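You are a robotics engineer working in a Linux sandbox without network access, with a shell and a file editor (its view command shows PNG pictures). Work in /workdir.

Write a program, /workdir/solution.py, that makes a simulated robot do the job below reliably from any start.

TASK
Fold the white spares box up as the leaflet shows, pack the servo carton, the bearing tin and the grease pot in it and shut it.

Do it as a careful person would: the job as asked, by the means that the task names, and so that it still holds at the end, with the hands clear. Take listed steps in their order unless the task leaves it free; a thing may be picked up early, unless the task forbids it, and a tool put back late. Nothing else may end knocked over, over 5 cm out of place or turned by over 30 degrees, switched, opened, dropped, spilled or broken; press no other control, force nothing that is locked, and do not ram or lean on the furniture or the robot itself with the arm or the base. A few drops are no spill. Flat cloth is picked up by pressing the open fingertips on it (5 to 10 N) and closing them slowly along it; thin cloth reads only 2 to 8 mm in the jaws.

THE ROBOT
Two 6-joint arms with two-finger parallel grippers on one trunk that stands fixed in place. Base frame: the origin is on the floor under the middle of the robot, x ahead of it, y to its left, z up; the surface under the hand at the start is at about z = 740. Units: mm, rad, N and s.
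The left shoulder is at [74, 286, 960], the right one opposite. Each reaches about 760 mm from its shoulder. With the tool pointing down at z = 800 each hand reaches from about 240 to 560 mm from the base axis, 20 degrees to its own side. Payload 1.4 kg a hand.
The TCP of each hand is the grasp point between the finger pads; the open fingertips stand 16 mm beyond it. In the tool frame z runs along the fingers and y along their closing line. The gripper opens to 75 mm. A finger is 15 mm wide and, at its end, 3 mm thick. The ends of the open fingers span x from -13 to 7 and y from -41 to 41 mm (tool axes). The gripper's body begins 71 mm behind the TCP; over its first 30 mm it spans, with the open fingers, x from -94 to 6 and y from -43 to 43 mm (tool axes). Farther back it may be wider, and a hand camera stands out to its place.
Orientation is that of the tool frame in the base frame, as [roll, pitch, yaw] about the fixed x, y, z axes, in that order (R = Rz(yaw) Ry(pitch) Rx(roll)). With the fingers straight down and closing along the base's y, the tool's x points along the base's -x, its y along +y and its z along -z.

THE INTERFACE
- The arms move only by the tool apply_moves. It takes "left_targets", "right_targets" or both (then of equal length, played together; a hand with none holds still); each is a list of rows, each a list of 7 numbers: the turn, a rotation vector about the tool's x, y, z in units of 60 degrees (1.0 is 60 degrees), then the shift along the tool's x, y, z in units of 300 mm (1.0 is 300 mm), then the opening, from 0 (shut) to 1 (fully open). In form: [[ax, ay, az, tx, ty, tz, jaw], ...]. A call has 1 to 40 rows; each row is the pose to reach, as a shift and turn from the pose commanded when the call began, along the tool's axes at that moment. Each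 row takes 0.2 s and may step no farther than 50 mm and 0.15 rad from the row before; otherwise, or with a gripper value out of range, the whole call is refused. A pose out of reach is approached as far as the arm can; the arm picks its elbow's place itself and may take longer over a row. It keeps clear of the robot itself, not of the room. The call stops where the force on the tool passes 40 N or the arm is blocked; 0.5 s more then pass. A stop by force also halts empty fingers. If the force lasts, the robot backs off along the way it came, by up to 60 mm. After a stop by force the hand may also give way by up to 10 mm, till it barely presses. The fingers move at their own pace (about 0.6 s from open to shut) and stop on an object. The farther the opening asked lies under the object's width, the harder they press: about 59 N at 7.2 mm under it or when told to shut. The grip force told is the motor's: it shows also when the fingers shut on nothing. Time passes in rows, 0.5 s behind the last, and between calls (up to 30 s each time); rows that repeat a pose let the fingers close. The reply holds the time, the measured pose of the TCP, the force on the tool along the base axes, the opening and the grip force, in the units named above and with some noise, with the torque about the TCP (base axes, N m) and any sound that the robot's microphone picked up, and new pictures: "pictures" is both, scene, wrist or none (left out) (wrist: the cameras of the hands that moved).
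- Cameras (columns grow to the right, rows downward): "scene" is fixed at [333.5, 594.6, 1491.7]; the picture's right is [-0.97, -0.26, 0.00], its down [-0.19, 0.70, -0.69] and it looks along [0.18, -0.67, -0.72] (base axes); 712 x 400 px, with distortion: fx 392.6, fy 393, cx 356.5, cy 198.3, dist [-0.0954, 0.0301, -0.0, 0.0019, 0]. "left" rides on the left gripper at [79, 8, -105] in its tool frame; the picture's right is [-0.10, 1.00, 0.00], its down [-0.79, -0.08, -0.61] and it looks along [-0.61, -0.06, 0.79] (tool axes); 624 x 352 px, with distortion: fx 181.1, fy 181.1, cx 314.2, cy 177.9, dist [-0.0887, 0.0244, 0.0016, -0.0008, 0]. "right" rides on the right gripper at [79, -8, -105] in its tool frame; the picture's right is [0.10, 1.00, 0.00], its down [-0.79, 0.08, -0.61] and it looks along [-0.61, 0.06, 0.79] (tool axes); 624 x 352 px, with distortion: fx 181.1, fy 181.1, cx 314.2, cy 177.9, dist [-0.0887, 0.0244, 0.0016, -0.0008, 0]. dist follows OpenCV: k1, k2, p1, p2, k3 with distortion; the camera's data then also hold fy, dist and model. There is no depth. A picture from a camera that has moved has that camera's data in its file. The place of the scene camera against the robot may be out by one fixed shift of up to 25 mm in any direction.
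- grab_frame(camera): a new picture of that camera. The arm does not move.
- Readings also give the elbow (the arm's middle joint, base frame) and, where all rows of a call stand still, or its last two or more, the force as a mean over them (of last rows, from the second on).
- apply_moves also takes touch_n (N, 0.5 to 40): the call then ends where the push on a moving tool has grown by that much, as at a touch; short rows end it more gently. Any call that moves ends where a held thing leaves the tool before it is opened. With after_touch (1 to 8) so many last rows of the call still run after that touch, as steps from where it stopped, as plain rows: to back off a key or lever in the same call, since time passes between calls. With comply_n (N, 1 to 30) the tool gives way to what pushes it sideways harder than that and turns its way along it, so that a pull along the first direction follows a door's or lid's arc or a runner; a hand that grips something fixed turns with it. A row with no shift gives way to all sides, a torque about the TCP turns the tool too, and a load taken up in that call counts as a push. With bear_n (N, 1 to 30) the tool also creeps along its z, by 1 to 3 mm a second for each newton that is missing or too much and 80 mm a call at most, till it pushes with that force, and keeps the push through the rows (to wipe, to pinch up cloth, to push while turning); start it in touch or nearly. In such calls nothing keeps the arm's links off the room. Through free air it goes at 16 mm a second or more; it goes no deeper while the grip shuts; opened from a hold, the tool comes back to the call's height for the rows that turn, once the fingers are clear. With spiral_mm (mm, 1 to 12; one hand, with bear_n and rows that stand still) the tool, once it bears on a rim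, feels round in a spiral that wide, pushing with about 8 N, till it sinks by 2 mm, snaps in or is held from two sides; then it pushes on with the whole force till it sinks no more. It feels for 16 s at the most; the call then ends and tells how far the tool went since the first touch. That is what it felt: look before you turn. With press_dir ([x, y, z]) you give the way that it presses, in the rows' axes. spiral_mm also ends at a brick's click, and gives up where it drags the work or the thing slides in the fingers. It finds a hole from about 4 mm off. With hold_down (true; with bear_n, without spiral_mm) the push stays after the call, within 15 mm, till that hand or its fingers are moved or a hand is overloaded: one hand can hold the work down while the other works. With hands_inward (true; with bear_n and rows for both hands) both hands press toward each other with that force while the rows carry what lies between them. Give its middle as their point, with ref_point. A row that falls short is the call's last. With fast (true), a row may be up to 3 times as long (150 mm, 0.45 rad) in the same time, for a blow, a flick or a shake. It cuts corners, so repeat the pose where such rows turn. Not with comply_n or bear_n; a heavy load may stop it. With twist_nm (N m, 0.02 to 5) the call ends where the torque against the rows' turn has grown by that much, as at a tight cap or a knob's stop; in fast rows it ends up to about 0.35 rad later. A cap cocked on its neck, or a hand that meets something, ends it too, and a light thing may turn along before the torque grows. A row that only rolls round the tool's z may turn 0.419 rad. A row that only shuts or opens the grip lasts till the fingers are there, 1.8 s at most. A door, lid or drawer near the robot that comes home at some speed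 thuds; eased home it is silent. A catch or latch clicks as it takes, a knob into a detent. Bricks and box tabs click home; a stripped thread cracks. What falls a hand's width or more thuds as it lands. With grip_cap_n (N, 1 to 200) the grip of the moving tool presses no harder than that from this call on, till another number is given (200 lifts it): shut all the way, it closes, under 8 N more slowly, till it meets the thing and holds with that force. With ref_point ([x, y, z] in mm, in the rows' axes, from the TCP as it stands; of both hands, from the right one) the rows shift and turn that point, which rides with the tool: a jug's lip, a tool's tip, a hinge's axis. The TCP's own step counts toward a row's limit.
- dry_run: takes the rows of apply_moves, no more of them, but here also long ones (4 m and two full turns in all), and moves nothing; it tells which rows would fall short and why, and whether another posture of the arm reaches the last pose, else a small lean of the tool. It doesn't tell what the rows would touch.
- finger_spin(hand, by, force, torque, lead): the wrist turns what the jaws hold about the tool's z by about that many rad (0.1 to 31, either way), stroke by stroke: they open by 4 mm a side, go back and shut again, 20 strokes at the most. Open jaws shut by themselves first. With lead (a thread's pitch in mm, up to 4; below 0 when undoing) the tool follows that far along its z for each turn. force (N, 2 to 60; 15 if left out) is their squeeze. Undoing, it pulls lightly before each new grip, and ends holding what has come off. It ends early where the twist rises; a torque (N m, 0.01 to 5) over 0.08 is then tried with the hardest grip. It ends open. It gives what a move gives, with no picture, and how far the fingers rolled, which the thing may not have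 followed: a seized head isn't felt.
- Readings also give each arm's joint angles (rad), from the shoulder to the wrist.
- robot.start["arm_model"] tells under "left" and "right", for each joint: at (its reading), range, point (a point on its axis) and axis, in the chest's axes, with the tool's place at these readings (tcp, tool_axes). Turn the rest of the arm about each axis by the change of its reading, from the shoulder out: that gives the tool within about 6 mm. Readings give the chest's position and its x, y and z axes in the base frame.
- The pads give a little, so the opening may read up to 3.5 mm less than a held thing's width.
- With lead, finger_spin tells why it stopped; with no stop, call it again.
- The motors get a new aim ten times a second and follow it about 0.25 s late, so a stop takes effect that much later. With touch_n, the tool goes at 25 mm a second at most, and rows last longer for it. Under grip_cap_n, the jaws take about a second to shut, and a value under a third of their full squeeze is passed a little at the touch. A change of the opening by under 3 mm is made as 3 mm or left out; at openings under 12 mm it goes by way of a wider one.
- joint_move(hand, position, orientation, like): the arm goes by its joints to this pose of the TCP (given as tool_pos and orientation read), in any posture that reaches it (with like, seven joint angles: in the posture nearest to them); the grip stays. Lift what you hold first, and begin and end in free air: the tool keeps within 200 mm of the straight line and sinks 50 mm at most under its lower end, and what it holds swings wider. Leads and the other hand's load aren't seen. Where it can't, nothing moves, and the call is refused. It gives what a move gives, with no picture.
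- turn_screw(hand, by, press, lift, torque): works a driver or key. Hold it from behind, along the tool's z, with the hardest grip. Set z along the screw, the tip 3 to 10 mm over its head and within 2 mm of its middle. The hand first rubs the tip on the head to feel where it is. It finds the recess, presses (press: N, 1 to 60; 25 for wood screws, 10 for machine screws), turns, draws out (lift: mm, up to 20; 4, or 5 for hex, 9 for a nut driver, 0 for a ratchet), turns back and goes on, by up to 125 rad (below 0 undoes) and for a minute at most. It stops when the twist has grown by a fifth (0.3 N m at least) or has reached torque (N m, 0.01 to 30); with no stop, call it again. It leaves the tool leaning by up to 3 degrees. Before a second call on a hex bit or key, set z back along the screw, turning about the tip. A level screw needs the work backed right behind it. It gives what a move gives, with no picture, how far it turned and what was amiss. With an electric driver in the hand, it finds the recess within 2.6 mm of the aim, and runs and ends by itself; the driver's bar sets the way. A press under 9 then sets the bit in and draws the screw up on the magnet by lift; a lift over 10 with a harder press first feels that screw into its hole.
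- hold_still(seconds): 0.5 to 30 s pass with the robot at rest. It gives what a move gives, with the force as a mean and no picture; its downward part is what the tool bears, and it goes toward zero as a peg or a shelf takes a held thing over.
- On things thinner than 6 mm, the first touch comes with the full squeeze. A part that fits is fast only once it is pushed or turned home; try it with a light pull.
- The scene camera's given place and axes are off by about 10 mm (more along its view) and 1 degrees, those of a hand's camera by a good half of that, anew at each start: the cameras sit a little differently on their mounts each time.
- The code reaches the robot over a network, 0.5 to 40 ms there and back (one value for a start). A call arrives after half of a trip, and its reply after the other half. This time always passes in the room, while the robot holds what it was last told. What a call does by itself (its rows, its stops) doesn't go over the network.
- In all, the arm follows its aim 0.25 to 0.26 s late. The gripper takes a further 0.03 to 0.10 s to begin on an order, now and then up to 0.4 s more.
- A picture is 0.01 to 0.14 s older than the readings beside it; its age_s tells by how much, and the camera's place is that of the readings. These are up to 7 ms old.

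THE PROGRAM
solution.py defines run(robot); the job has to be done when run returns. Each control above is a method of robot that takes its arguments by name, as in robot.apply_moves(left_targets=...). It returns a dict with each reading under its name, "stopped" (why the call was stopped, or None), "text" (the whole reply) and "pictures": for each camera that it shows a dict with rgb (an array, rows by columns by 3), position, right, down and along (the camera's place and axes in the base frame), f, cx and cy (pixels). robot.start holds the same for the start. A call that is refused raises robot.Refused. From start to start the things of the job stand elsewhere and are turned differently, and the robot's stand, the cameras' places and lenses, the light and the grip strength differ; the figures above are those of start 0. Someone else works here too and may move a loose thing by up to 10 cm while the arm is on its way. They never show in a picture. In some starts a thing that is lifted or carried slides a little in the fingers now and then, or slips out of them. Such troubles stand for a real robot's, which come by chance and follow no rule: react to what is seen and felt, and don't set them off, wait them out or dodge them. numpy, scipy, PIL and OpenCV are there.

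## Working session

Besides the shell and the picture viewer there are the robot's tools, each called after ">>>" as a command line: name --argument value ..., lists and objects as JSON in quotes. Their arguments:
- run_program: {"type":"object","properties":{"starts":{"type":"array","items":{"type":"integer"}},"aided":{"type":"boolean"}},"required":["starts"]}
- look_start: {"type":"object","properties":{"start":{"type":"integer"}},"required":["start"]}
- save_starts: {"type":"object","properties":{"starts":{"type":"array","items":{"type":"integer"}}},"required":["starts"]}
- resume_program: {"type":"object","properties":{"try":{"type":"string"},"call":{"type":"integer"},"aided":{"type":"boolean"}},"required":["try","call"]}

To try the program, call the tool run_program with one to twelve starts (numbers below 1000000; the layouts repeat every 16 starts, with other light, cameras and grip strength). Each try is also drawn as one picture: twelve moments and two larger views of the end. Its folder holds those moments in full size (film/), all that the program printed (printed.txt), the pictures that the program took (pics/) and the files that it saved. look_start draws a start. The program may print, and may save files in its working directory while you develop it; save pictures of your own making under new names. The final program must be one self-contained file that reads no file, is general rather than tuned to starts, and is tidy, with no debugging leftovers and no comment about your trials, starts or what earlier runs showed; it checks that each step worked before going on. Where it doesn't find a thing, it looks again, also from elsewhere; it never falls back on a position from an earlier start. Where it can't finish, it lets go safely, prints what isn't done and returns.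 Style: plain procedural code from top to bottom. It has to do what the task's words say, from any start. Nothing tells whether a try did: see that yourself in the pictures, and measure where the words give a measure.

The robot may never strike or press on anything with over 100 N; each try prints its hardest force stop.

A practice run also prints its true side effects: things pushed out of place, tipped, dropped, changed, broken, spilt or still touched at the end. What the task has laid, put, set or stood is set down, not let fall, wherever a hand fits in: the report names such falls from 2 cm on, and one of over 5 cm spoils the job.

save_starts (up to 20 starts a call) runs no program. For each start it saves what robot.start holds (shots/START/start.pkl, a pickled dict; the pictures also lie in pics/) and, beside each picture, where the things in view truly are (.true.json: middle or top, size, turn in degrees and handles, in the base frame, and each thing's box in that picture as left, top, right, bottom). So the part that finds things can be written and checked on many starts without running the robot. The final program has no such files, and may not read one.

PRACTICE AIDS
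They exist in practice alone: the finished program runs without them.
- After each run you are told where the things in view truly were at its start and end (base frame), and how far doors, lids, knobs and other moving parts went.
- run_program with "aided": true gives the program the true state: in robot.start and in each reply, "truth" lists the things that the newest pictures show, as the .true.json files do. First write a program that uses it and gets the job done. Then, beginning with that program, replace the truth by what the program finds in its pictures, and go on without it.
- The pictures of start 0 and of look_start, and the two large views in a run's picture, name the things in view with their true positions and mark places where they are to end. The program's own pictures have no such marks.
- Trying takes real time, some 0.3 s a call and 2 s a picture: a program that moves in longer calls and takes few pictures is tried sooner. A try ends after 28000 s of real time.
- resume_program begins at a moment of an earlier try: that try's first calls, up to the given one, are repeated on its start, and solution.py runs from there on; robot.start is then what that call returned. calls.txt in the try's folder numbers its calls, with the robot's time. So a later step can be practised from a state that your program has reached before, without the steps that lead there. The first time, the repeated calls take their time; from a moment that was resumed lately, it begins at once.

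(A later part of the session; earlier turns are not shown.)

```bash
cd /workdir; ./s.py 73 | head -100
```

```text
== start59 read foldsidewall14 {T:row 11 right hand: force on tool passed its limit at 40 N fold_side, 1528, bend_over, 1492 } slidboxback foldsidewall-12 liftedgefron3 {T:row 2 left hand: force on tool passed its limit at 40 N lift_front_edge, 1602, nip, 1455 } foldears1 foldears-1 raisfron creatopfron rollfronlock3 presbackears slidbox raisbackwall layliddown foldflap2 raislid turnbox2 packpart2 {T:row 5 right hand: held thing left toolpack, 1433, carry_part, 1358 } shutlid2 minmatch 0.52 END wall 2084 clock 1163 B=90 BE+=92 flap=101 F=89 I=95 lid=92 T=83 W+=87
== start60 read foldsidewall13 foldsidewall-12 slidboxback liftedgefron2 {T:row 2 right hand: force on tool passed its limit at 40 N lift_front_edge, 1602, nip, 1464 } foldears1 foldears-1 raisfron creatopfron rollfronlock2 presbackears slidbox raisbackwall layliddown foldflap2 raislid turnbox2 packpart shutlid2 minmatch 0.48 END wall 1790 clock 980 B=90 BE+=96 flap=98 F=89 I=97 lid=92 T=81 W+=88
== start61 read foldsidewall13 slidboxback foldsidewall-12 liftedgefron2 foldears1 foldears-1 raisfron creatopfron rollfronlock2 presbackears slidbox raisbackwall layliddown foldflap2 raislid turnbox2 packpart shutlid2 minmatch 0.47 END wall 1873 clock 1016 B=90 BE+=99 flap=102 F=89 I=99 lid=92 T=79 W+=88
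== start63 read foldsidewall13 slidboxback foldsidewall-12 liftedgefron2 foldears1 foldears-1 raisfron creatopfron rollfronlock2 presbackears slidbox raisbackwall layliddown foldflap2 raislid turnbox2 packpart shutlid2 minmatch 0.52 END wall 1905 clock 1031 B=87 BE+=97 flap=102 F=89 I=97 lid=92 T=82 W+=88
== start64 read foldsidewall13 slidboxback foldsidewall-12 liftedgefron2 foldears1 foldears-1 raisfron creatopfron rollfronlock3 presbackears slidbox raisbackwall layliddown foldflap3 raislid turnbox2 packpart shutlid2 minmatch 0.51 END wall 1975 clock 1074 B=90 BE+=99 flap=101 F=89 I=96 lid=92 T=83 W+=88
== start65 read foldsidewall12 foldsidewall-13 slidboxback liftedgefron2 foldears1 foldears-1 raisfron creatopfron rollfronlock2 presbackears slidbox raisbackwall layliddown foldflap2 raislid turnbox2 packpart2 {T:fingers did not get bearing tin pack, 1433, carry_part, 1339 } shutlid2 minmatch 0.45 END wall 1960 clock 1089 B=90 BE+=96 flap=100 F=89 I=97 lid=92 T=82 W+=88
== start66 read foldsidewall13 foldsidewall-12 liftedgefron2 foldears1 foldears-1 raisfron creatopfron rollfronlock2 presbackears slidbox raisbackwall layliddown foldflap2 raislid turnbox2 packpart shutlid2 minmatch 0.49 END wall 1899 clock 1030 B=90 BE+=96 flap=102 F=89 I=96 lid=92 T=82 W+=88
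== start67 read foldsidewall12 slidboxback foldsidewall111 {T:a move ended early: row 13 row 13: arm would meet robots body; short by 9.0 mm and 0.017 rad fold_side, 1525, nip, 1452 ; T:a move ended early: row 13 row 13: arm would meet robots body; short by 11.0 mm and 0.035 rad fold_side, 1525, nip, 1452 ; T:a move ended early: row 13 row 13: arm would meet robots body; short by 9.0 mm and 0.035 rad fold_side, 1525, nip, 1452 ; T:a move ended early: row 13 row 13: arm would meet robots body; short by 10.0 mm and 0.035 rad fold_side, 1525, nip, 1452 ; T:a move ended early: row 13 row 13: arm would meet robots body; short by 8.0 mm and 0.017 rad fold_side, 1525, nip, 1452 ; T:a move ended early: row 13 row 13: arm would meet robots body; short by 8.0 mm and 0.017 rad fold_side, 1525, nip, 1452 ; T:a move ended early: row 13 row 13: arm would meet robots body; short by 11.0 mm and 0.035 rad fold_side, 1525, nip, 1452 ; T:a move ended early: row 13 row 13: arm would meet robots body; short by 8.0 mm and 0.017 rad fold_side, 1525, nip, 1452 ; T:a move ended early: row 13 row 13: arm would meet robots body; short by 7.0 mm and 0.017 rad fold_side, 1525, nip, 1452 ; T:a move ended early: row 13 row 13: arm would meet robots body; short by 9.0 mm and 0.017 rad fold_side, 1525, nip, 1452 ; T:could not fold up side wall -1 fold_body, 2097, persist, 1127 } {T:a move ended early: row 13 row 13: arm would meet robots body; short by 11.0 mm and 0.035 rad fold_side, 1525, nip, 1452 ; T:a move ended early: row 13 row 13: arm would meet robots body; short by 9.0 mm and 0.017 rad fold_side, 1525, nip, 1452 ; T:a move ended early: row 13 row 13: arm would meet robots body; short by 7.0 mm and 0.017 rad fold_side, 1525, nip, 1452 ; T:a move ended early: row 13 row 13: arm would meet robots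 body; short by 9.0 mm and 0.017 rad fold_side, 1525, nip, 1452 ; T:a move ended early: row 13 row 13: arm would meet robots body; short by 7.0 mm and 0.017 rad fold_side, 1525, nip, 1452 } 10 obs EXC Trouble('could not fold up side wall -1') [('fold_body', 2097), ('persist', 1127)] minmatch 0.85 END wall 1078 clock 671 B=0 BE+=0 flap=0 F=0 I=0 lid=0 T=0 W+=0
== start68 read foldsidewall12 foldsidewall-12 liftedgefron2 foldears1 foldears-1 raisfron creatopfron rollfronlock2 presbackears slidbox raisbackwall layliddown foldflap2 raislid turnbox2 packpart shutlid2 minmatch 0.48 END wall 1773 clock 995 B=90 BE+=95 flap=101 F=89 I=97 lid=92 T=81 W+=88
== start69 read {T:row 5 right hand: held thing left toolput_aside, 1392, carry_part, 1358 ; T:something was in way of grease pot put_aside, 1392, carry_part, 1365 } foldsidewall12 slidboxback foldsidewall-12 liftedgefron2 foldears1 foldears-1 raisfron creatopfron rollfronlock2 presbackears slidbox raisbackwall layliddown foldflap2 raislid turnbox2 packpart shutlid2 minmatch 0.48 END wall 1948 clock 1045 B=90 BE+=98 flap=99 F=89 I=97 lid=92 T=81 W+=88
== start73 read foldsidewall13 slidboxback foldsidewall-12 liftedgefron3 foldears1 foldears-1 raisfron creatopfron rollfronlock2 presbackears slidbox raisbackwall layliddown foldflap2 raislid turnbox2 packpart shutlid2 minmatch 0.53 END wall 1906 clock 1017 B=90 BE+=96 flap=102 F=89 I=97 lid=92 T=82 W+=88
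== start78 read foldsidewall12 slidboxback foldsidewall-12 liftedgefron2 foldears1 foldears-1 raisfron creatopfron rollfronlock3 presbackears slidbox raisbackwall layliddown foldflap2 raislid turnbox2 packpart shutlid2 minmatch 0.52 END wall 1854 clock 1014 B=90 BE+=99 flap=101 F=89 I=97 lid=92 T=82 W+=88
```

```bash
cd /workdir; ls runs/073_start67 | head; wc runs/073_start67/out.txt; sed -n 1,260p src/e_fold.py
```

```text
calls.txt
film
film.png
log.pkl
out.txt
pics
printed.txt
solution.py
 134 1673 8835 runs/073_start67/out.txt


# -------------------------------------------------------------- folding the body

def nip(hand, crease, way, length, heading, lean):
    """Raise a flat panel a little: one finger presses behind its crease, the other tips up its cut edge."""
    way, axes = vec(*way, 0), plan_frame()[1]
    spin = np.cross(axes @ way, UP)

    def pose(inner, tilt, width, jaw, z=CARD, down=0.0, lift=0.0):
        c, s = way2(tilt)
        tip, tool, _, _ = at(*(vec(*crease, z + s * width / 2) + way * (inner + c * width / 2)), heading, lean)
        load = np.r_[-UP * down, spin * c * width / 2 * (down + 2 * lift)]
        return tip, rot(spin * np.radians(tilt)) @ tool, jaw, load

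    inner = length + 8 - JAW
    come_over(hand, raised(pose(inner, -2, JAW, JAW), 75))
    move({hand: [pose(inner, -2, JAW, JAW, 12), pose(inner, -2, JAW, JAW), pose(inner, -2.3, JAW, JAW, CARD, 16, -6)]})
    move({hand: [pose(inner, -2.3, JAW - 8, 0, CARD, 16, -6)]}, rest=4, grip_cap_n=6)
    move({hand: [pose(inner, -2.3, JAW - 8, 0, CARD, 25, -6)]})
    move({hand: [pose(inner, -2.3, JAW - 8, 0, CARD, 25, -6)]}, rest=1, grip_cap_n=15)
    width = opening(hand)
    inner = min((fingers(hand, pad) - vec(*crease, 0)) @ way for pad in (-1, 1))
    tsay("  shut w%.1f in%.1f F%s" % (width, inner, ints(S["reply"][hand + "_force"] @ axes)))  #D
    if width > length:
        edges = [length * way2(degrees) + vec(width - length, -CARD) for degrees in (15, 30, 44)]
        move({hand: [pose(inner, np.degrees(np.arctan2(up, out)), np.hypot(up, out), 0, CARD, 25, 5)
                     for out, up in edges]}, step=6)
        tsay("  up w%.1f" % opening(hand))  #D
    move({hand: [(*aimed_pose(hand)[:2], JAW, np.zeros(3))]}, rest=2)
    move({hand: [raised(aimed_pose(hand), 75)]}, grip_cap_n=200)


def bend_over(hand, other, name, crease, way, length, heading, lean, moment, end, seconds=0):
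    """Get under a panel's raised edge and bend it to an angle from which it springs back to about upright."""
    way, lever, angle = vec(*way, 0), length - 15, fold(name)
    edge, below = length * way2(angle) - vec(0, 3)

    def pose(out, z, inward=0.0, up=0.0):
        return at(*(vec(*crease, z) + way * out), heading, lean, 0, UP * up - way * inward)

    def finger():
        place = fingers(hand) - vec(*crease, 0)
        return place @ way, place[2]

    def spot(degrees):
        c, s = way2(degrees)
        if degrees < 90:
            return off + length * c, max(length * s - np.interp(degrees, (72, 90), (below, 15)), 3)
        return off + lever * c, lever * s + 1.5 - 1.5 * c

    def push(degrees, effort):
        c, s = way2(degrees)
        reach, along = np.interp(degrees, (75, 95), (length, lever)), np.interp(degrees, (35, 70), (2.5, 0.7))
        return effort / reach * vec(s, c) + along * vec(c, -s)

    travel({hand: [pose(max(edge, 0) + 13, 75)]})
    move({hand: [pose(max(edge, 0) + 13, 3), pose(edge, 3, 2.5)]}, step=10, rest=1)
    expect(name, angle, 30)
    off = np.clip(finger()[0] - edge, -3, 7)
    tsay("  touch %s off %.1f" % (ints(finger()), off))  #D
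    effort, aim, lift = 0.45 * moment, angle, 0.0
    for _ in range(20):
        aim = min(max(angle + 18, aim), end)
        braced(hand, other, pose(*spot(aim), *push((angle + aim) / 2, effort) + vec(0, lift)))
        out, z = finger() - vec(off, 0)
        angle = np.degrees(max(np.arccos(np.clip(out / length, -1, 1)) * (out > 0),
                               np.arctan2(z - 1.5, out) % (2 * np.pi)))
        expect(name, max(fold(name), 0.65 * (min(angle, end) - 12)), 0)
        tsay("  aim %.0f m%.0f l%.1f got %.0f %s" % (aim, effort, lift, angle, ints([out, z])))  #D
        if angle > end - 6 or np.hypot(out, z) > length + 4:
            break
        if 30 < angle < 70:
            below = np.clip(length * way2(angle)[1] - z, 9, 16)
        effort = np.clip(effort + 1.6 * (aim - angle - 4), 0.3 * moment, 1.5 * moment)
        lift = np.clip(lift + 0.2 * (spot(aim)[1] - z), -3, 4) if angle < 60 else lift / 2
    if seconds:
        S["robot"].hold_still(seconds=seconds)
    braced(hand, other, pose(*spot(min(angle, end))))
    away = [pose(spot(min(angle, 60))[0] + 8, spot(min(angle, 90))[1]), pose(edge + 8 if angle < 90 else off + 28, 80)]
    move({hand: [pose(*spot(a)) for a in (130, 90) if a < angle] + away}, step=10)
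    travel({hand: [standing_by(hand)]})
    lift_off(other)


def fold_side(side):
    hand, other = S["hands"][::side]
    name, crease, way = panel("side", side), (91.5 * side, min(52 * side, 0)), (side, 0)
    if fold(name) < 13:
        expect(name, 17, 15)
        nip(hand, crease, way, 50.5, -90 * side, (0, -10 if side > 0 else 15))
    else:
        hold(other, *((-50, -25, -85, (8, 26)) if side > 0 else (55, -37, -70, (-14, -22))))
        bend_over(hand, other, name, crease, way, 50.5, -90 if side > 0 else 82, (-8 * side, -12 * side), 215, 148, 3)
        for ear in ("front ear", "back ear"):
            expect(panel(ear, side), -6, 8)


def fold_ear(hand, side, end):
    """Start an ear with a twist between the fingers, which spares its wall, and push it round."""
    name, wall = panel("back ear" if end > 0 else "front ear", side), panel("side", side)
    hinge, angle = 91.5 + 42 / np.tan(np.radians(fold(wall))), fold(name)
    first = -85 if side < 0 and end < 0 else -90 * end
    pad = side * np.sign(tool_axes(first)[0, 1])

    def pose(degrees, force=0.0, jaw=36, lever=47, z=33, pad=pad):
        c, s = way2(degrees)
        heading = first + side * end * np.clip(1.25 * degrees, 0, 65)
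        return at((hinge - lever * s) * side, (70.7 + lever * c) * end, z, heading,
                  (0, -8 * end), jaw, (-force * side * c, -force * end * s, 0), pad)

    expect(name, 80, 21)
    expect(wall, fold(wall), 7)
    if angle < 40:
        travel({hand: [pose(angle, 0, 54, 38, 85, 0)]})
        move({hand: [pose(angle, 0, 54, 38, pad=0)]})
        move({hand: [pose(angle, 0, 9, 38, pad=0)] * 3 + [pose(a, 0, 9, 38, pad=0) for a in np.linspace(angle, 52, 4)]},
             step=12, rest=1)
        tsay("  twisted")  #D
        move({hand: [pose(56, 1.2, 9, 40), pose(62, 1.2, 22, 43), pose(68, 1.2)]}, step=6)
    else:
        travel({hand: [pose(angle - 20, z=85)]})
        move({hand: [pose(angle - 20), pose(68, 1.2)]}, step=15)
    angle, effort = 68, 1.2
    for _ in range(10):
        aim = min(angle + 24, 130)
        move({hand: [pose(aim, effort)]}, step=10, rest=1)
        x, y, _ = fingers(hand, pad)
        angle = np.degrees(np.arctan2(hinge - x * side, y * end - 70.7)) % 360
        tsay("    aim %.0f got %.0f effort %.1f" % (aim, angle, effort))  #D
        if angle > 125:
            break
        effort = np.clip(effort + 0.064 * (aim - angle), 0, 3)
    move({hand: [pose(120), pose(95), pose(65), pose(65, z=85)]})


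def ear_angles(end):
    return [fold(panel("back ear" if end > 0 else "front ear", side)) for side in (-1, 1)]


def fold_ears(end):
    hand, other = S["hands"][::end]
    hold(other, -12, -45 * end, 0, (0, 28 * end))
    for side, angle in zip((-1, 1), ear_angles(end)):
        if angle < 62:
            fold_ear(hand, side, end)
    travel({hand: [standing_by(hand)]})
    lift_off(other)


def front_chain(front, top, inner, length):
    """Where (y, z) a point of the inner wall lies for these folds."""
    out = 50.9 * way2(front) + 7 * way2(front + top) + length * way2(front + top + inner)
    return vec(-74.1, 1.5) + vec(-1, 1) * out


def curl():
    return fold("top") + fold("inner")


def front_edge():
    return front_chain(fold("front"), fold("top"), fold("inner"), 48.5)


def lift_front_edge():
    expect("top", 5, 4)
    expect("inner", 15, 15)
    nip(S["hands"][1], (-25, -125), (0, -1), 55.5, 0, (0, 0))


def raise_front():
    """Get under the free edge of the front, and swing the front wall up against the ears."""
    other, hand = S["hands"]
    y, z = front_edge()
    if z < 13:
        return lift_front_edge()

    def lifted(degrees):
        (c, s), lean = way2(degrees), np.interp(degrees, (20, 65), (28, 14))
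        y, z = vec(-74.1 - 104 * c, 104 * s) + 18 * way2(lean - 90) - 2 * way2(lean)
        return at(-6, y, max(z, 3), 0, (0, lean), 0, (0, 3.7, 2 * c))

    hold(other, -14, 25, 0, (0, -25))
    for name, degrees, spread in (("front", 43, 25), ("top", 10, 7), ("inner", fold("inner"), 12)):
        expect(name, degrees, spread)
    first = np.degrees(np.arctan2(z, -74.1 - y))
    travel({hand: [at(-6, y - 30, max(z + 20, 70), 0, (0, 28))]})
    move({hand: [at(-6, y - 22, max(z - 22, 3), 0, (0, 28)), at(-6, y + 2, max(z - 22, 3), 0, (0, 28), 0, (0, 1, 0))]},
         step=12)
    steer(hand, [lifted(a) for a in (22, 35, 50, 65, 82, 97) if a > first], 7, 2)
    move({hand: [at(-6, y, z, 0, (0, 14)) for y, z in ((-80, 88), (-125, 85), (-135, 125))]}, step=15)
    lift_off(other)
    for side in (-1, 1):
        for name in (panel("side", side), panel("front ear", side)):
            expect(name, fold(name), 6)


def crease_top():
    """Clamp the inner wall right down to the top's outer crease and swing it inward, so that this crease gives."""
    other, hand = S["hands"]

    def pose(wall, slope, jaw=0.0, down=0.0, forward=0.0, out=-2.0):
        y, z = front_chain(wall, 0, 0, -7) + out * way2(180 - slope)
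        return placed(vec(-6, y, z), about("x", 90 - slope) @ tool_axes(0, (10, 0)), jaw, (0, forward, -down))

    wall = fold("front")
    y, z = front_edge() - front_chain(wall, 0, 0, -7)
    first = np.degrees(np.arctan2(z, -y))
    hold(other, -14, 145, 0, (0, -22))
    travel({hand: [pose(wall, first, 44, out=72)]})
    move({hand: [pose(wall, first, 44)]}, step=15)
    move({hand: [pose(wall, first)]}, rest=4, grip_cap_n=200)
    if not 1 < opening(hand) < 10:
        raise Trouble("the fingers did not get the inner wall")
    tsay("  clamped %s j%.1f" % (ints(fingers(hand)), opening(hand)))  #D
    expect("front", wall, 15)
    expect("inner", fold("inner"), 12)
    if np.hypot(*fingers(hand)[1:] - front_chain(0, 0, 0, -57.9)) > 54.5:
        raise Trouble("the fingers did not get down to the top's crease")
    for name, degrees, spread in (("front", 42, 0), ("top", 46, 6), ("inner", 14, 12)):
        expect(name, degrees, spread)
    push = 3.5
    for slope in (max(first, 72), 88, 105, 122):
        for _ in range(3):
            # The front wall is kept low, or it would swing up in place of the crease.
            c, s = way2(wall)
            move({hand: [pose(28, slope, 0, push * c, -push * s)]}, step=10, rest=1)
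            y, z = fingers(hand)[1:] - front_chain(0, 0, 0, -57.9)
            wall = np.degrees(np.arctan2(z, -y))
            push = np.clip(push + 0.08 * (wall - 24), 3.5, 7.5)
            tsay("  %d wall %d r%.1f push %.1f j%.1f" % (slope, wall, np.hypot(y, z), push, opening(hand)))  #D
            if wall < 44:
                break
    move({hand: [pose(50, 115, 0, 2, 1), pose(68, 118, 0, 2, 2), pose(82, 122, 0, 2, 3)]}, step=10, rest=1)
    tsay("  up %s j%.1f" % (ints(fingers(hand)), opening(hand)))  #D
    move({hand: [pose(65, 112), pose(44, 100)]}, step=10)
    move({hand: [pose(44, 100, 36)]}, rest=2)
    move({hand: [pose(44, 100, 36, out=75)]})
    lift_off(other)


def right_side(side):
    """Push a side wall that has sagged outward upright again."""
    other, hand = S["hands"]
    name = panel("side", side)
    out = 96 + 42 / np.tan(np.radians(fold(name)))

    def pose(x, z, force=0.0):
        return at(x * side, -40, z, 0 if side > 0 else 70, (-4 * side, 10), 0, (-force * side, 0, 0))

    hold(other, -36 if side > 0 else -16, 40, 0, (0, -30))
    expect(name, 82, 7)
    travel({hand: [pose(out + 12, 125)]})
    move({hand: [pose(out + 12, 40)]})
    steer(hand, [pose(94, 40, 3)], 3, 2)
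    move({hand: [pose(out + 6, 40), pose(out + 6, 125)]}, step=15)
    lift_off(other)


def rolled():
```

```bash
cd /workdir; cat runs/073_start67/out.txt | cut -c1-220 | head -70; cat src/c_poses.py
```

```text
  measure s True 269 344 315,206,-174
plan 164,496 ['318,-30,160', '353,-30,160', '356,60,180', '356,0,270']
  mount right 2 -4,2,3
  mount left 2 -8,-7,2
  measure l True 238 259 320,193,-174
  measure r True 258 271 324,191,-173
  measure l False 136 136 323,187,-173
  measure r False 146 150 322,190,-174
gauge -15,2,0 at 322,190,-174
  seen bearing tin 449,-207 err -6,-6  e0.3
  seen grease pot 175,-86 err -2,-2  e0.9
  seen servo carton 258,-191 err -3,-2 0 e1.0
  seen bearing tin 446,-206 err -8,-5  e0.4
  grasp bearing tin 46.5 -0.8 -5,-1,-5
  seen servo carton 255,-190 err -5,-1 0 e1.1
  grasp servo carton 41.5 2.9 0,1,-1
  seen grease pot 184,-88 err 7,-4  e5.4
  grasp grease pot 34.8 2.3 -2,-2,-2
  seen grease pot 419,-334 err -6,-1  e1.0
  seen bearing tin 497,-267 err -8,-3  e0.5
  seen servo carton 353,-387 err -6,-3 -1 e1.8
  measure l False 229 239 323,190,-174
  measure r False 246 261 323,190,-174
  measure l False 255 267 317,-8,-199
  measure r False 218 237 319,-7,-199
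  measure l False 258 271 317,-28,-200
  measure r False 207 231 317,-28,-200
  measure l False 215 224 317,-29,-200
  measure l False 130 135 318,-29,-200
  measure l False 164 165 318,-28,-200
  measure l False 158 173 318,-28,-200
  measure r False 174 186 317,-28,-200
  measure r False 138 139 317,-29,-200
  measure r False 142 142 316,-29,-200
  measure r False 115 115 316,-30,-200
gauge -13,1,0 at 316,-30,-200
OBS t159 542/619 err -2,0,0  | box=329,-31,160,0
CK ready 118
  shut w65.2 in-15.1 F3,-1,24 | box=330,-31,160,0
  up w53.8 | box=328,-31,160,0 S-=16
OBS t182 525/618 err -2,0,0  | box=327,-30,160,0
  touch 53,3 off 4.5 | box=328,-38,160,0 S-=13
  aim 32 m97 l0.0 got 26 45,16 | S-=28
  aim 44 m99 l0.4 got 38 40,23 | S-=39
  aim 56 m104 l1.0 got 45 35,28 | S-=46
  aim 63 m114 l1.9 got 56 29,34 | S-=56
  aim 74 m120 l2.3 got 67 20,39 | box=328,-37,160,0 S-=68
  aim 85 m124 l1.2 got 76 13,41 | S-=77
  aim 94 m133 l0.6 got 89 1,43 | S-=90
  aim 107 m134 l0.3 got 103 -8,38 | S-=103
  aim 121 m134 l0.1 got 121 -18,32 | S-=123
  aim 139 m127 l0.1 got 132 -24,27 | S-=135
  aim 148 m132 l0.0 got 135 -24,26 | BE-=-5 FE-=-5 S-=137
  aim 148 m146 l0.0 got 136 -25,26 | 
  aim 148 m158 l0.0 got 136 -25,25 | 
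  aim 148 m170 l0.0 got 137 -26,25 | BE-=-7 FE-=-7
  aim 148 m181 l0.0 got 137 -25,25 | 
  aim 148 m193 l0.0 got 137 -26,25 | 
  aim 148 m204 l0.0 got 137 -26,25 | 
  aim 148 m215 l0.0 got 137 -26,25 | 
  aim 148 m226 l0.0 got 138 -26,25 | 
  aim 148 m236 l0.0 got 138 -26,25 | S-=139
OBS t236 566/657 err -2,1,0  | BE-=-1 FE-=-1 S-=82
CK fold up side wall 1 165
OBS t249 599/663 err -1,1,0  | box=366,-32,159,0
CK slide the box back 174
!! left hand ou row 13 (row 13: the arm would meet the robot's body; short by 9.0 mm and 0.017 rad)
TROUBLE a move ended early: row 13 (row 13: the arm would meet the robot's body; short by 9.0 mm and 0.017 rad) [('fold_side', 1525), ('nip', 1452)] | 
OBS t269 601/664 err -2,1,0 S+-4 | 
!! left hand ou row 13 (row 13: the arm would meet the robot's body; short by 11.0 mm and 0.035 rad)


# ---------------------------------------------------------- poses about the box
# These are given in the box frame with x away from the robot while the box lies flat.  Where
# the lid points to the right, everything is mirrored and the hands change roles.

def plan_frame(place=None):
    x, y, yaw = S["x"][PLACE] if place is None else place
    return vec(x, y, TABLE), rot(UP * yaw) @ np.diag([S["mirror"], 1, 1])


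def placed(tip, tool, jaw, force=(0, 0, 0), frame=None):
    origin, axes = frame or plan_frame()
    return origin + axes @ tip, axes @ tool * vec(1, S["mirror"], 1), jaw, axes @ vec(*force)


def at(x, y, z, heading, lean=(0, 0), jaw=0.0, force=(0, 0, 0), pad=0, frame=None):
    """A hand's pose; with pad (1 or -1) the place is that of one finger."""
    tool = tool_axes(heading, lean)
    return placed(vec(x, y, z) - tool[:, 1] * pad * jaw / 2, tool, jaw, force, frame)


def fingers(hand, pad=0):
    """Where a hand's fingertips are in the box frame; with pad, one of them."""
    (tip, tool), (origin, axes) = hand_pose(hand), plan_frame()
    return (tip + tool[:, 1] * pad * S["mirror"] * opening(hand) / 2 - origin) @ axes


def opening(hand):
    return S["reply"][hand + "_opening"]


def panel(name, side):
    """The name of the far (1) or near (-1) one of a pair of panels."""
    return name + ("+" if side * S["mirror"] > 0 else "-")


def table_place(x, y, degrees):
    """A place for the box, mirrored if need be."""
    return vec(x, y * S["mirror"], np.radians(90 + (degrees - 90) * S["mirror"]))


def way_to(goal, start=None):
    change = goal - (S["x"][PLACE] if start is None else start)
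    return vec(*change[:2], wrap(change[2]))


def lies_at(goal, shift, degrees):
    change = way_to(goal)
    return np.hypot(*change[:2]) < shift and abs(change[2]) < np.radians(degrees)


def bearing(hand, point):
    """The direction (degrees) and distance of a point from an arm's foot."""
    out = point[:2] - S["model"][hand]["points"][0, :2]
    return np.degrees(np.arctan2(out[1], out[0])), np.linalg.norm(out)


def wrist_turn(hand, pose):
    """By how many degrees a hand with its fingers down is turned on its arm."""
    heading = np.arctan2(-pose[1][1, 0], -pose[1][0, 0])
    return abs(np.degrees(wrap(heading - np.radians(bearing(hand, pose[0])[0]))))


def over(hand, x, y, z, turn=0.0, lean=(0, 0), jaw=JAW):
    """A pose over a point of the table that comes easily to the arm."""
    return vec(x, y, TABLE + z), tool_axes(bearing(hand, vec(x, y))[0] + turn, lean), jaw, np.zeros(3)


def raised(pose, height, jaw=None):
    """The pose at another height over the table, with no force."""
    return vec(*pose[0][:2], TABLE + height), pose[1], pose[2] if jaw is None else jaw, np.zeros(3)


def park(*hands):
    travel({hand: [over(hand, 330, 340 * SIDE[hand], 170)] for hand in hands})


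def standing_by(hand):
    """A pose close by, but out of the other hand's way."""
    tip, *rest = viewpoint(hand)
    return (tip + vec(0, 80 * SIDE[hand], 0), *rest)


def come_over(hand, pose):
    """Bring a hand to a pose while the other makes room."""
    travel({other: [pose if other == hand else standing_by(other)] for other in HANDS})


def lift_off(*hands, height=85):
    """Stop pushing and go straight up."""
    move({hand: [(*aimed_pose(hand)[:3], np.zeros(3)), raised(aimed_pose(hand), height)] for hand in hands})


def let_go(hand, height=85):
    move({hand: [(*aimed_pose(hand)[:3], np.zeros(3))]})
    move({hand: [(*aimed_pose(hand)[:2], 30, np.zeros(3))]}, rest=2, grip_cap_n=200)
    lift_off(hand, height=height)


def withdraw():
    """Whatever the hands were doing: slacken, open them a little and take them up."""
    for hand in sorted(HANDS, key=lambda hand: -hand_pose(hand)[0][2]):
        tip, tool = hand_pose(hand)
        loose = (tip, tool, min(opening(hand) + 14, JAW), np.zeros(3))
        for aside in (0, 50, 100):
            try:
                move({hand: [(*hand_pose(hand), *loose[2:])]}, rest=2, grip_cap_n=200)
                move({hand: [raised((tip + vec(0, aside * SIDE[hand], 0), *loose[1:]), max(tip[2] - TABLE + 45, 125))]})
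                break
            except (Trouble, S["robot"].Refused):
                resync(hand)


def attempt(aim, step, *arguments):
    """Run a step; if it goes wrong, take the hands away.  Tells whether it ran through."""
    try:
        step(*arguments)
        return True
    except (Trouble, S["robot"].Refused) as trouble:
        print("While trying to %s: %s" % (aim, trouble))
        mishap(trouble)  #D
        withdraw()
        loosen_box(15, 5)
        return False


def hold(hand, x, y, heading, lean):
    """Press a flat panel to the table with closed fingers."""
    pose = at(x, y, CARD + 1, heading, lean, 0, (0, 0, -16))
    come_over(hand, raised(pose, 85))
    move({hand: [raised(pose, -3), pose]})


def braced(hand, other, pose):
    """Move one hand while the other, which holds the box down, takes up half of its push."""
    tip, tool, jaw, force = aimed_pose(other)
    move({hand: [pose], other: [(tip, tool, jaw, force[:3] * UP - pose[3] * vec(0.5, 0.5, 0))]}, step=8, rest=1)


def steer(hand, poses, within=4.0, tries=3):
    """Follow poses against a load, adding the force that each miss shows to be lacking."""
    extra = np.zeros(3)
    for tip, tool, jaw, force in poses:
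        for _ in range(tries):
            move({hand: [(tip, tool, jaw, force + extra)]}, step=8, rest=1)
            miss = tip - hand_pose(hand)[0]
            now, _, axes, points = forward(hand, S["aim"][hand])
            levers = np.cross(axes, now - points)
            tsay("  miss %s F%s j%.0f" % (ints(miss @ plan_frame()[1]), ints((force + extra) @ plan_frame()[1]), opening(hand)))  #D
            extra = extra + 0.8 * np.linalg.solve(levers.T @ (levers / STIFFNESS[:, None]), miss)
            extra *= min(1.0, 5 / (np.linalg.norm(extra) + 1e-9))
            if np.linalg.norm(miss) < within:
                break


# ------------------------------------------------------- looking and checking

def viewpoint(hand, higher=0):
    """The pose from which a hand looks at the box in the present stage of the job."""
    stage = "open" if S["stage"] == "lid" and fold("back") > 20 else S["stage"]
    lid_hand, front_hand = {
        "body": ((-35, 150, 125, 0, (0, -12), JAW), (-35, -150, 130, 0, (0, 12), JAW)),
        "lid": ((20, 230, 120, 0, (0, -12), JAW), (10, -110, 125, 0, (0, 12), JAW)),
        "open": ((-40, 330, 200, 0, (0, -15), JAW), (20, -110, 135, 0, (0, 12), JAW)),
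        "turning": ((-170, -10, 170, 75, (12, 0), JAW), (170, -30, 170, 90, (-12, 0), JAW)),
        "turned": ((-165, 45, 145, 45, (25, 25), JAW), (160, 20, 140, 180, (-35, 0), 0))}[stage]
    pose = at(*(lid_hand if hand == S["hands"][0] else front_hand))
    return raised(pose, pose[0][2] - TABLE + higher)


def matched(found):
    return found[2] > max(100, 0.42 * found[3])


def may_spring_back():
    """Keep what is expected so far as a rival to what will be expected next."""
    S["rival"] = S["x"].copy(), S["cov"].copy()


def weigh_rival(shots):
    """The fit of the pictures; where there are two beliefs, the one that they bear out better is kept."""
    trials = []
    for S["x"], S["cov"] in [(S["x"], S["cov"])] + [S["rival"]] * bool(S["rival"]):
        loosen_box(3, 1.5)
        trials.append((fit(shots), S["x"], S["cov"]))
    if S["rival"]: say("  rivals", [t[0][2:] for t in trials])  #D
    found, S["x"], S["cov"] = max(trials, key=lambda trial: trial[0][2] - 0.4 * trial[0][3])
    S["rival"] = None
    return found


def observe():
    """Take both hands back and find how the box lies and is folded; look from farther off if it is not there."""
    for higher in (0, 90, 40):
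        if not attempt("look at the box", travel, {hand: [viewpoint(hand, higher)] for hand in HANDS}):
            continue
        shots = [snap(camera) for camera in HANDS + ("scene",) * (higher > 0)]
        for hand in HANDS:
            if np.abs(read_joints(hand) - S["aim"][hand]).max() > 0.04:
                say("  DESYNC", hand)  #D
                resync(hand)
        found = weigh_rival(shots)
        if not matched(found):
            loosen_box(60, 20)
            found = max([fit(shots, find_box(shot, range(-45, 46, 5))) for shot in shots], key=lambda found: found[2])
        found = judge(found)  #D
        if matched(found):
            S["x"], S["cov"] = found[:2]
            return
        for name in CREASES:
            expect(name, fold(name), 10 * (fold(name) > 10 or "ear" not in name))
    raise Trouble("the box was not found again")


def persist(aim, done, step, *arguments, tries=7):
    """Repeat a step until the pictures show that its aim is reached."""
    if not aim.startswith(S.get("skip", "")): return  #D
    if S.get("skip") and not aim.startswith("slide the box o"): S["stage"] = S["stage0"]  #D
    S["tag"], S["skip"] = aim, ""  #D
    for _ in range(tries):
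        if done():
            return checkpoint(aim)  #D
            return
        if S["place"] is not None and not lies_at(S["place"], 36, 12):
            attempt("slide the box back", slide_box if locked() else drag_blank, S["place"])
        else:
            attempt(aim, step, *arguments)
        observe()
    if not done():
        raise Trouble("could not " + aim)
    checkpoint(aim)  #D
```

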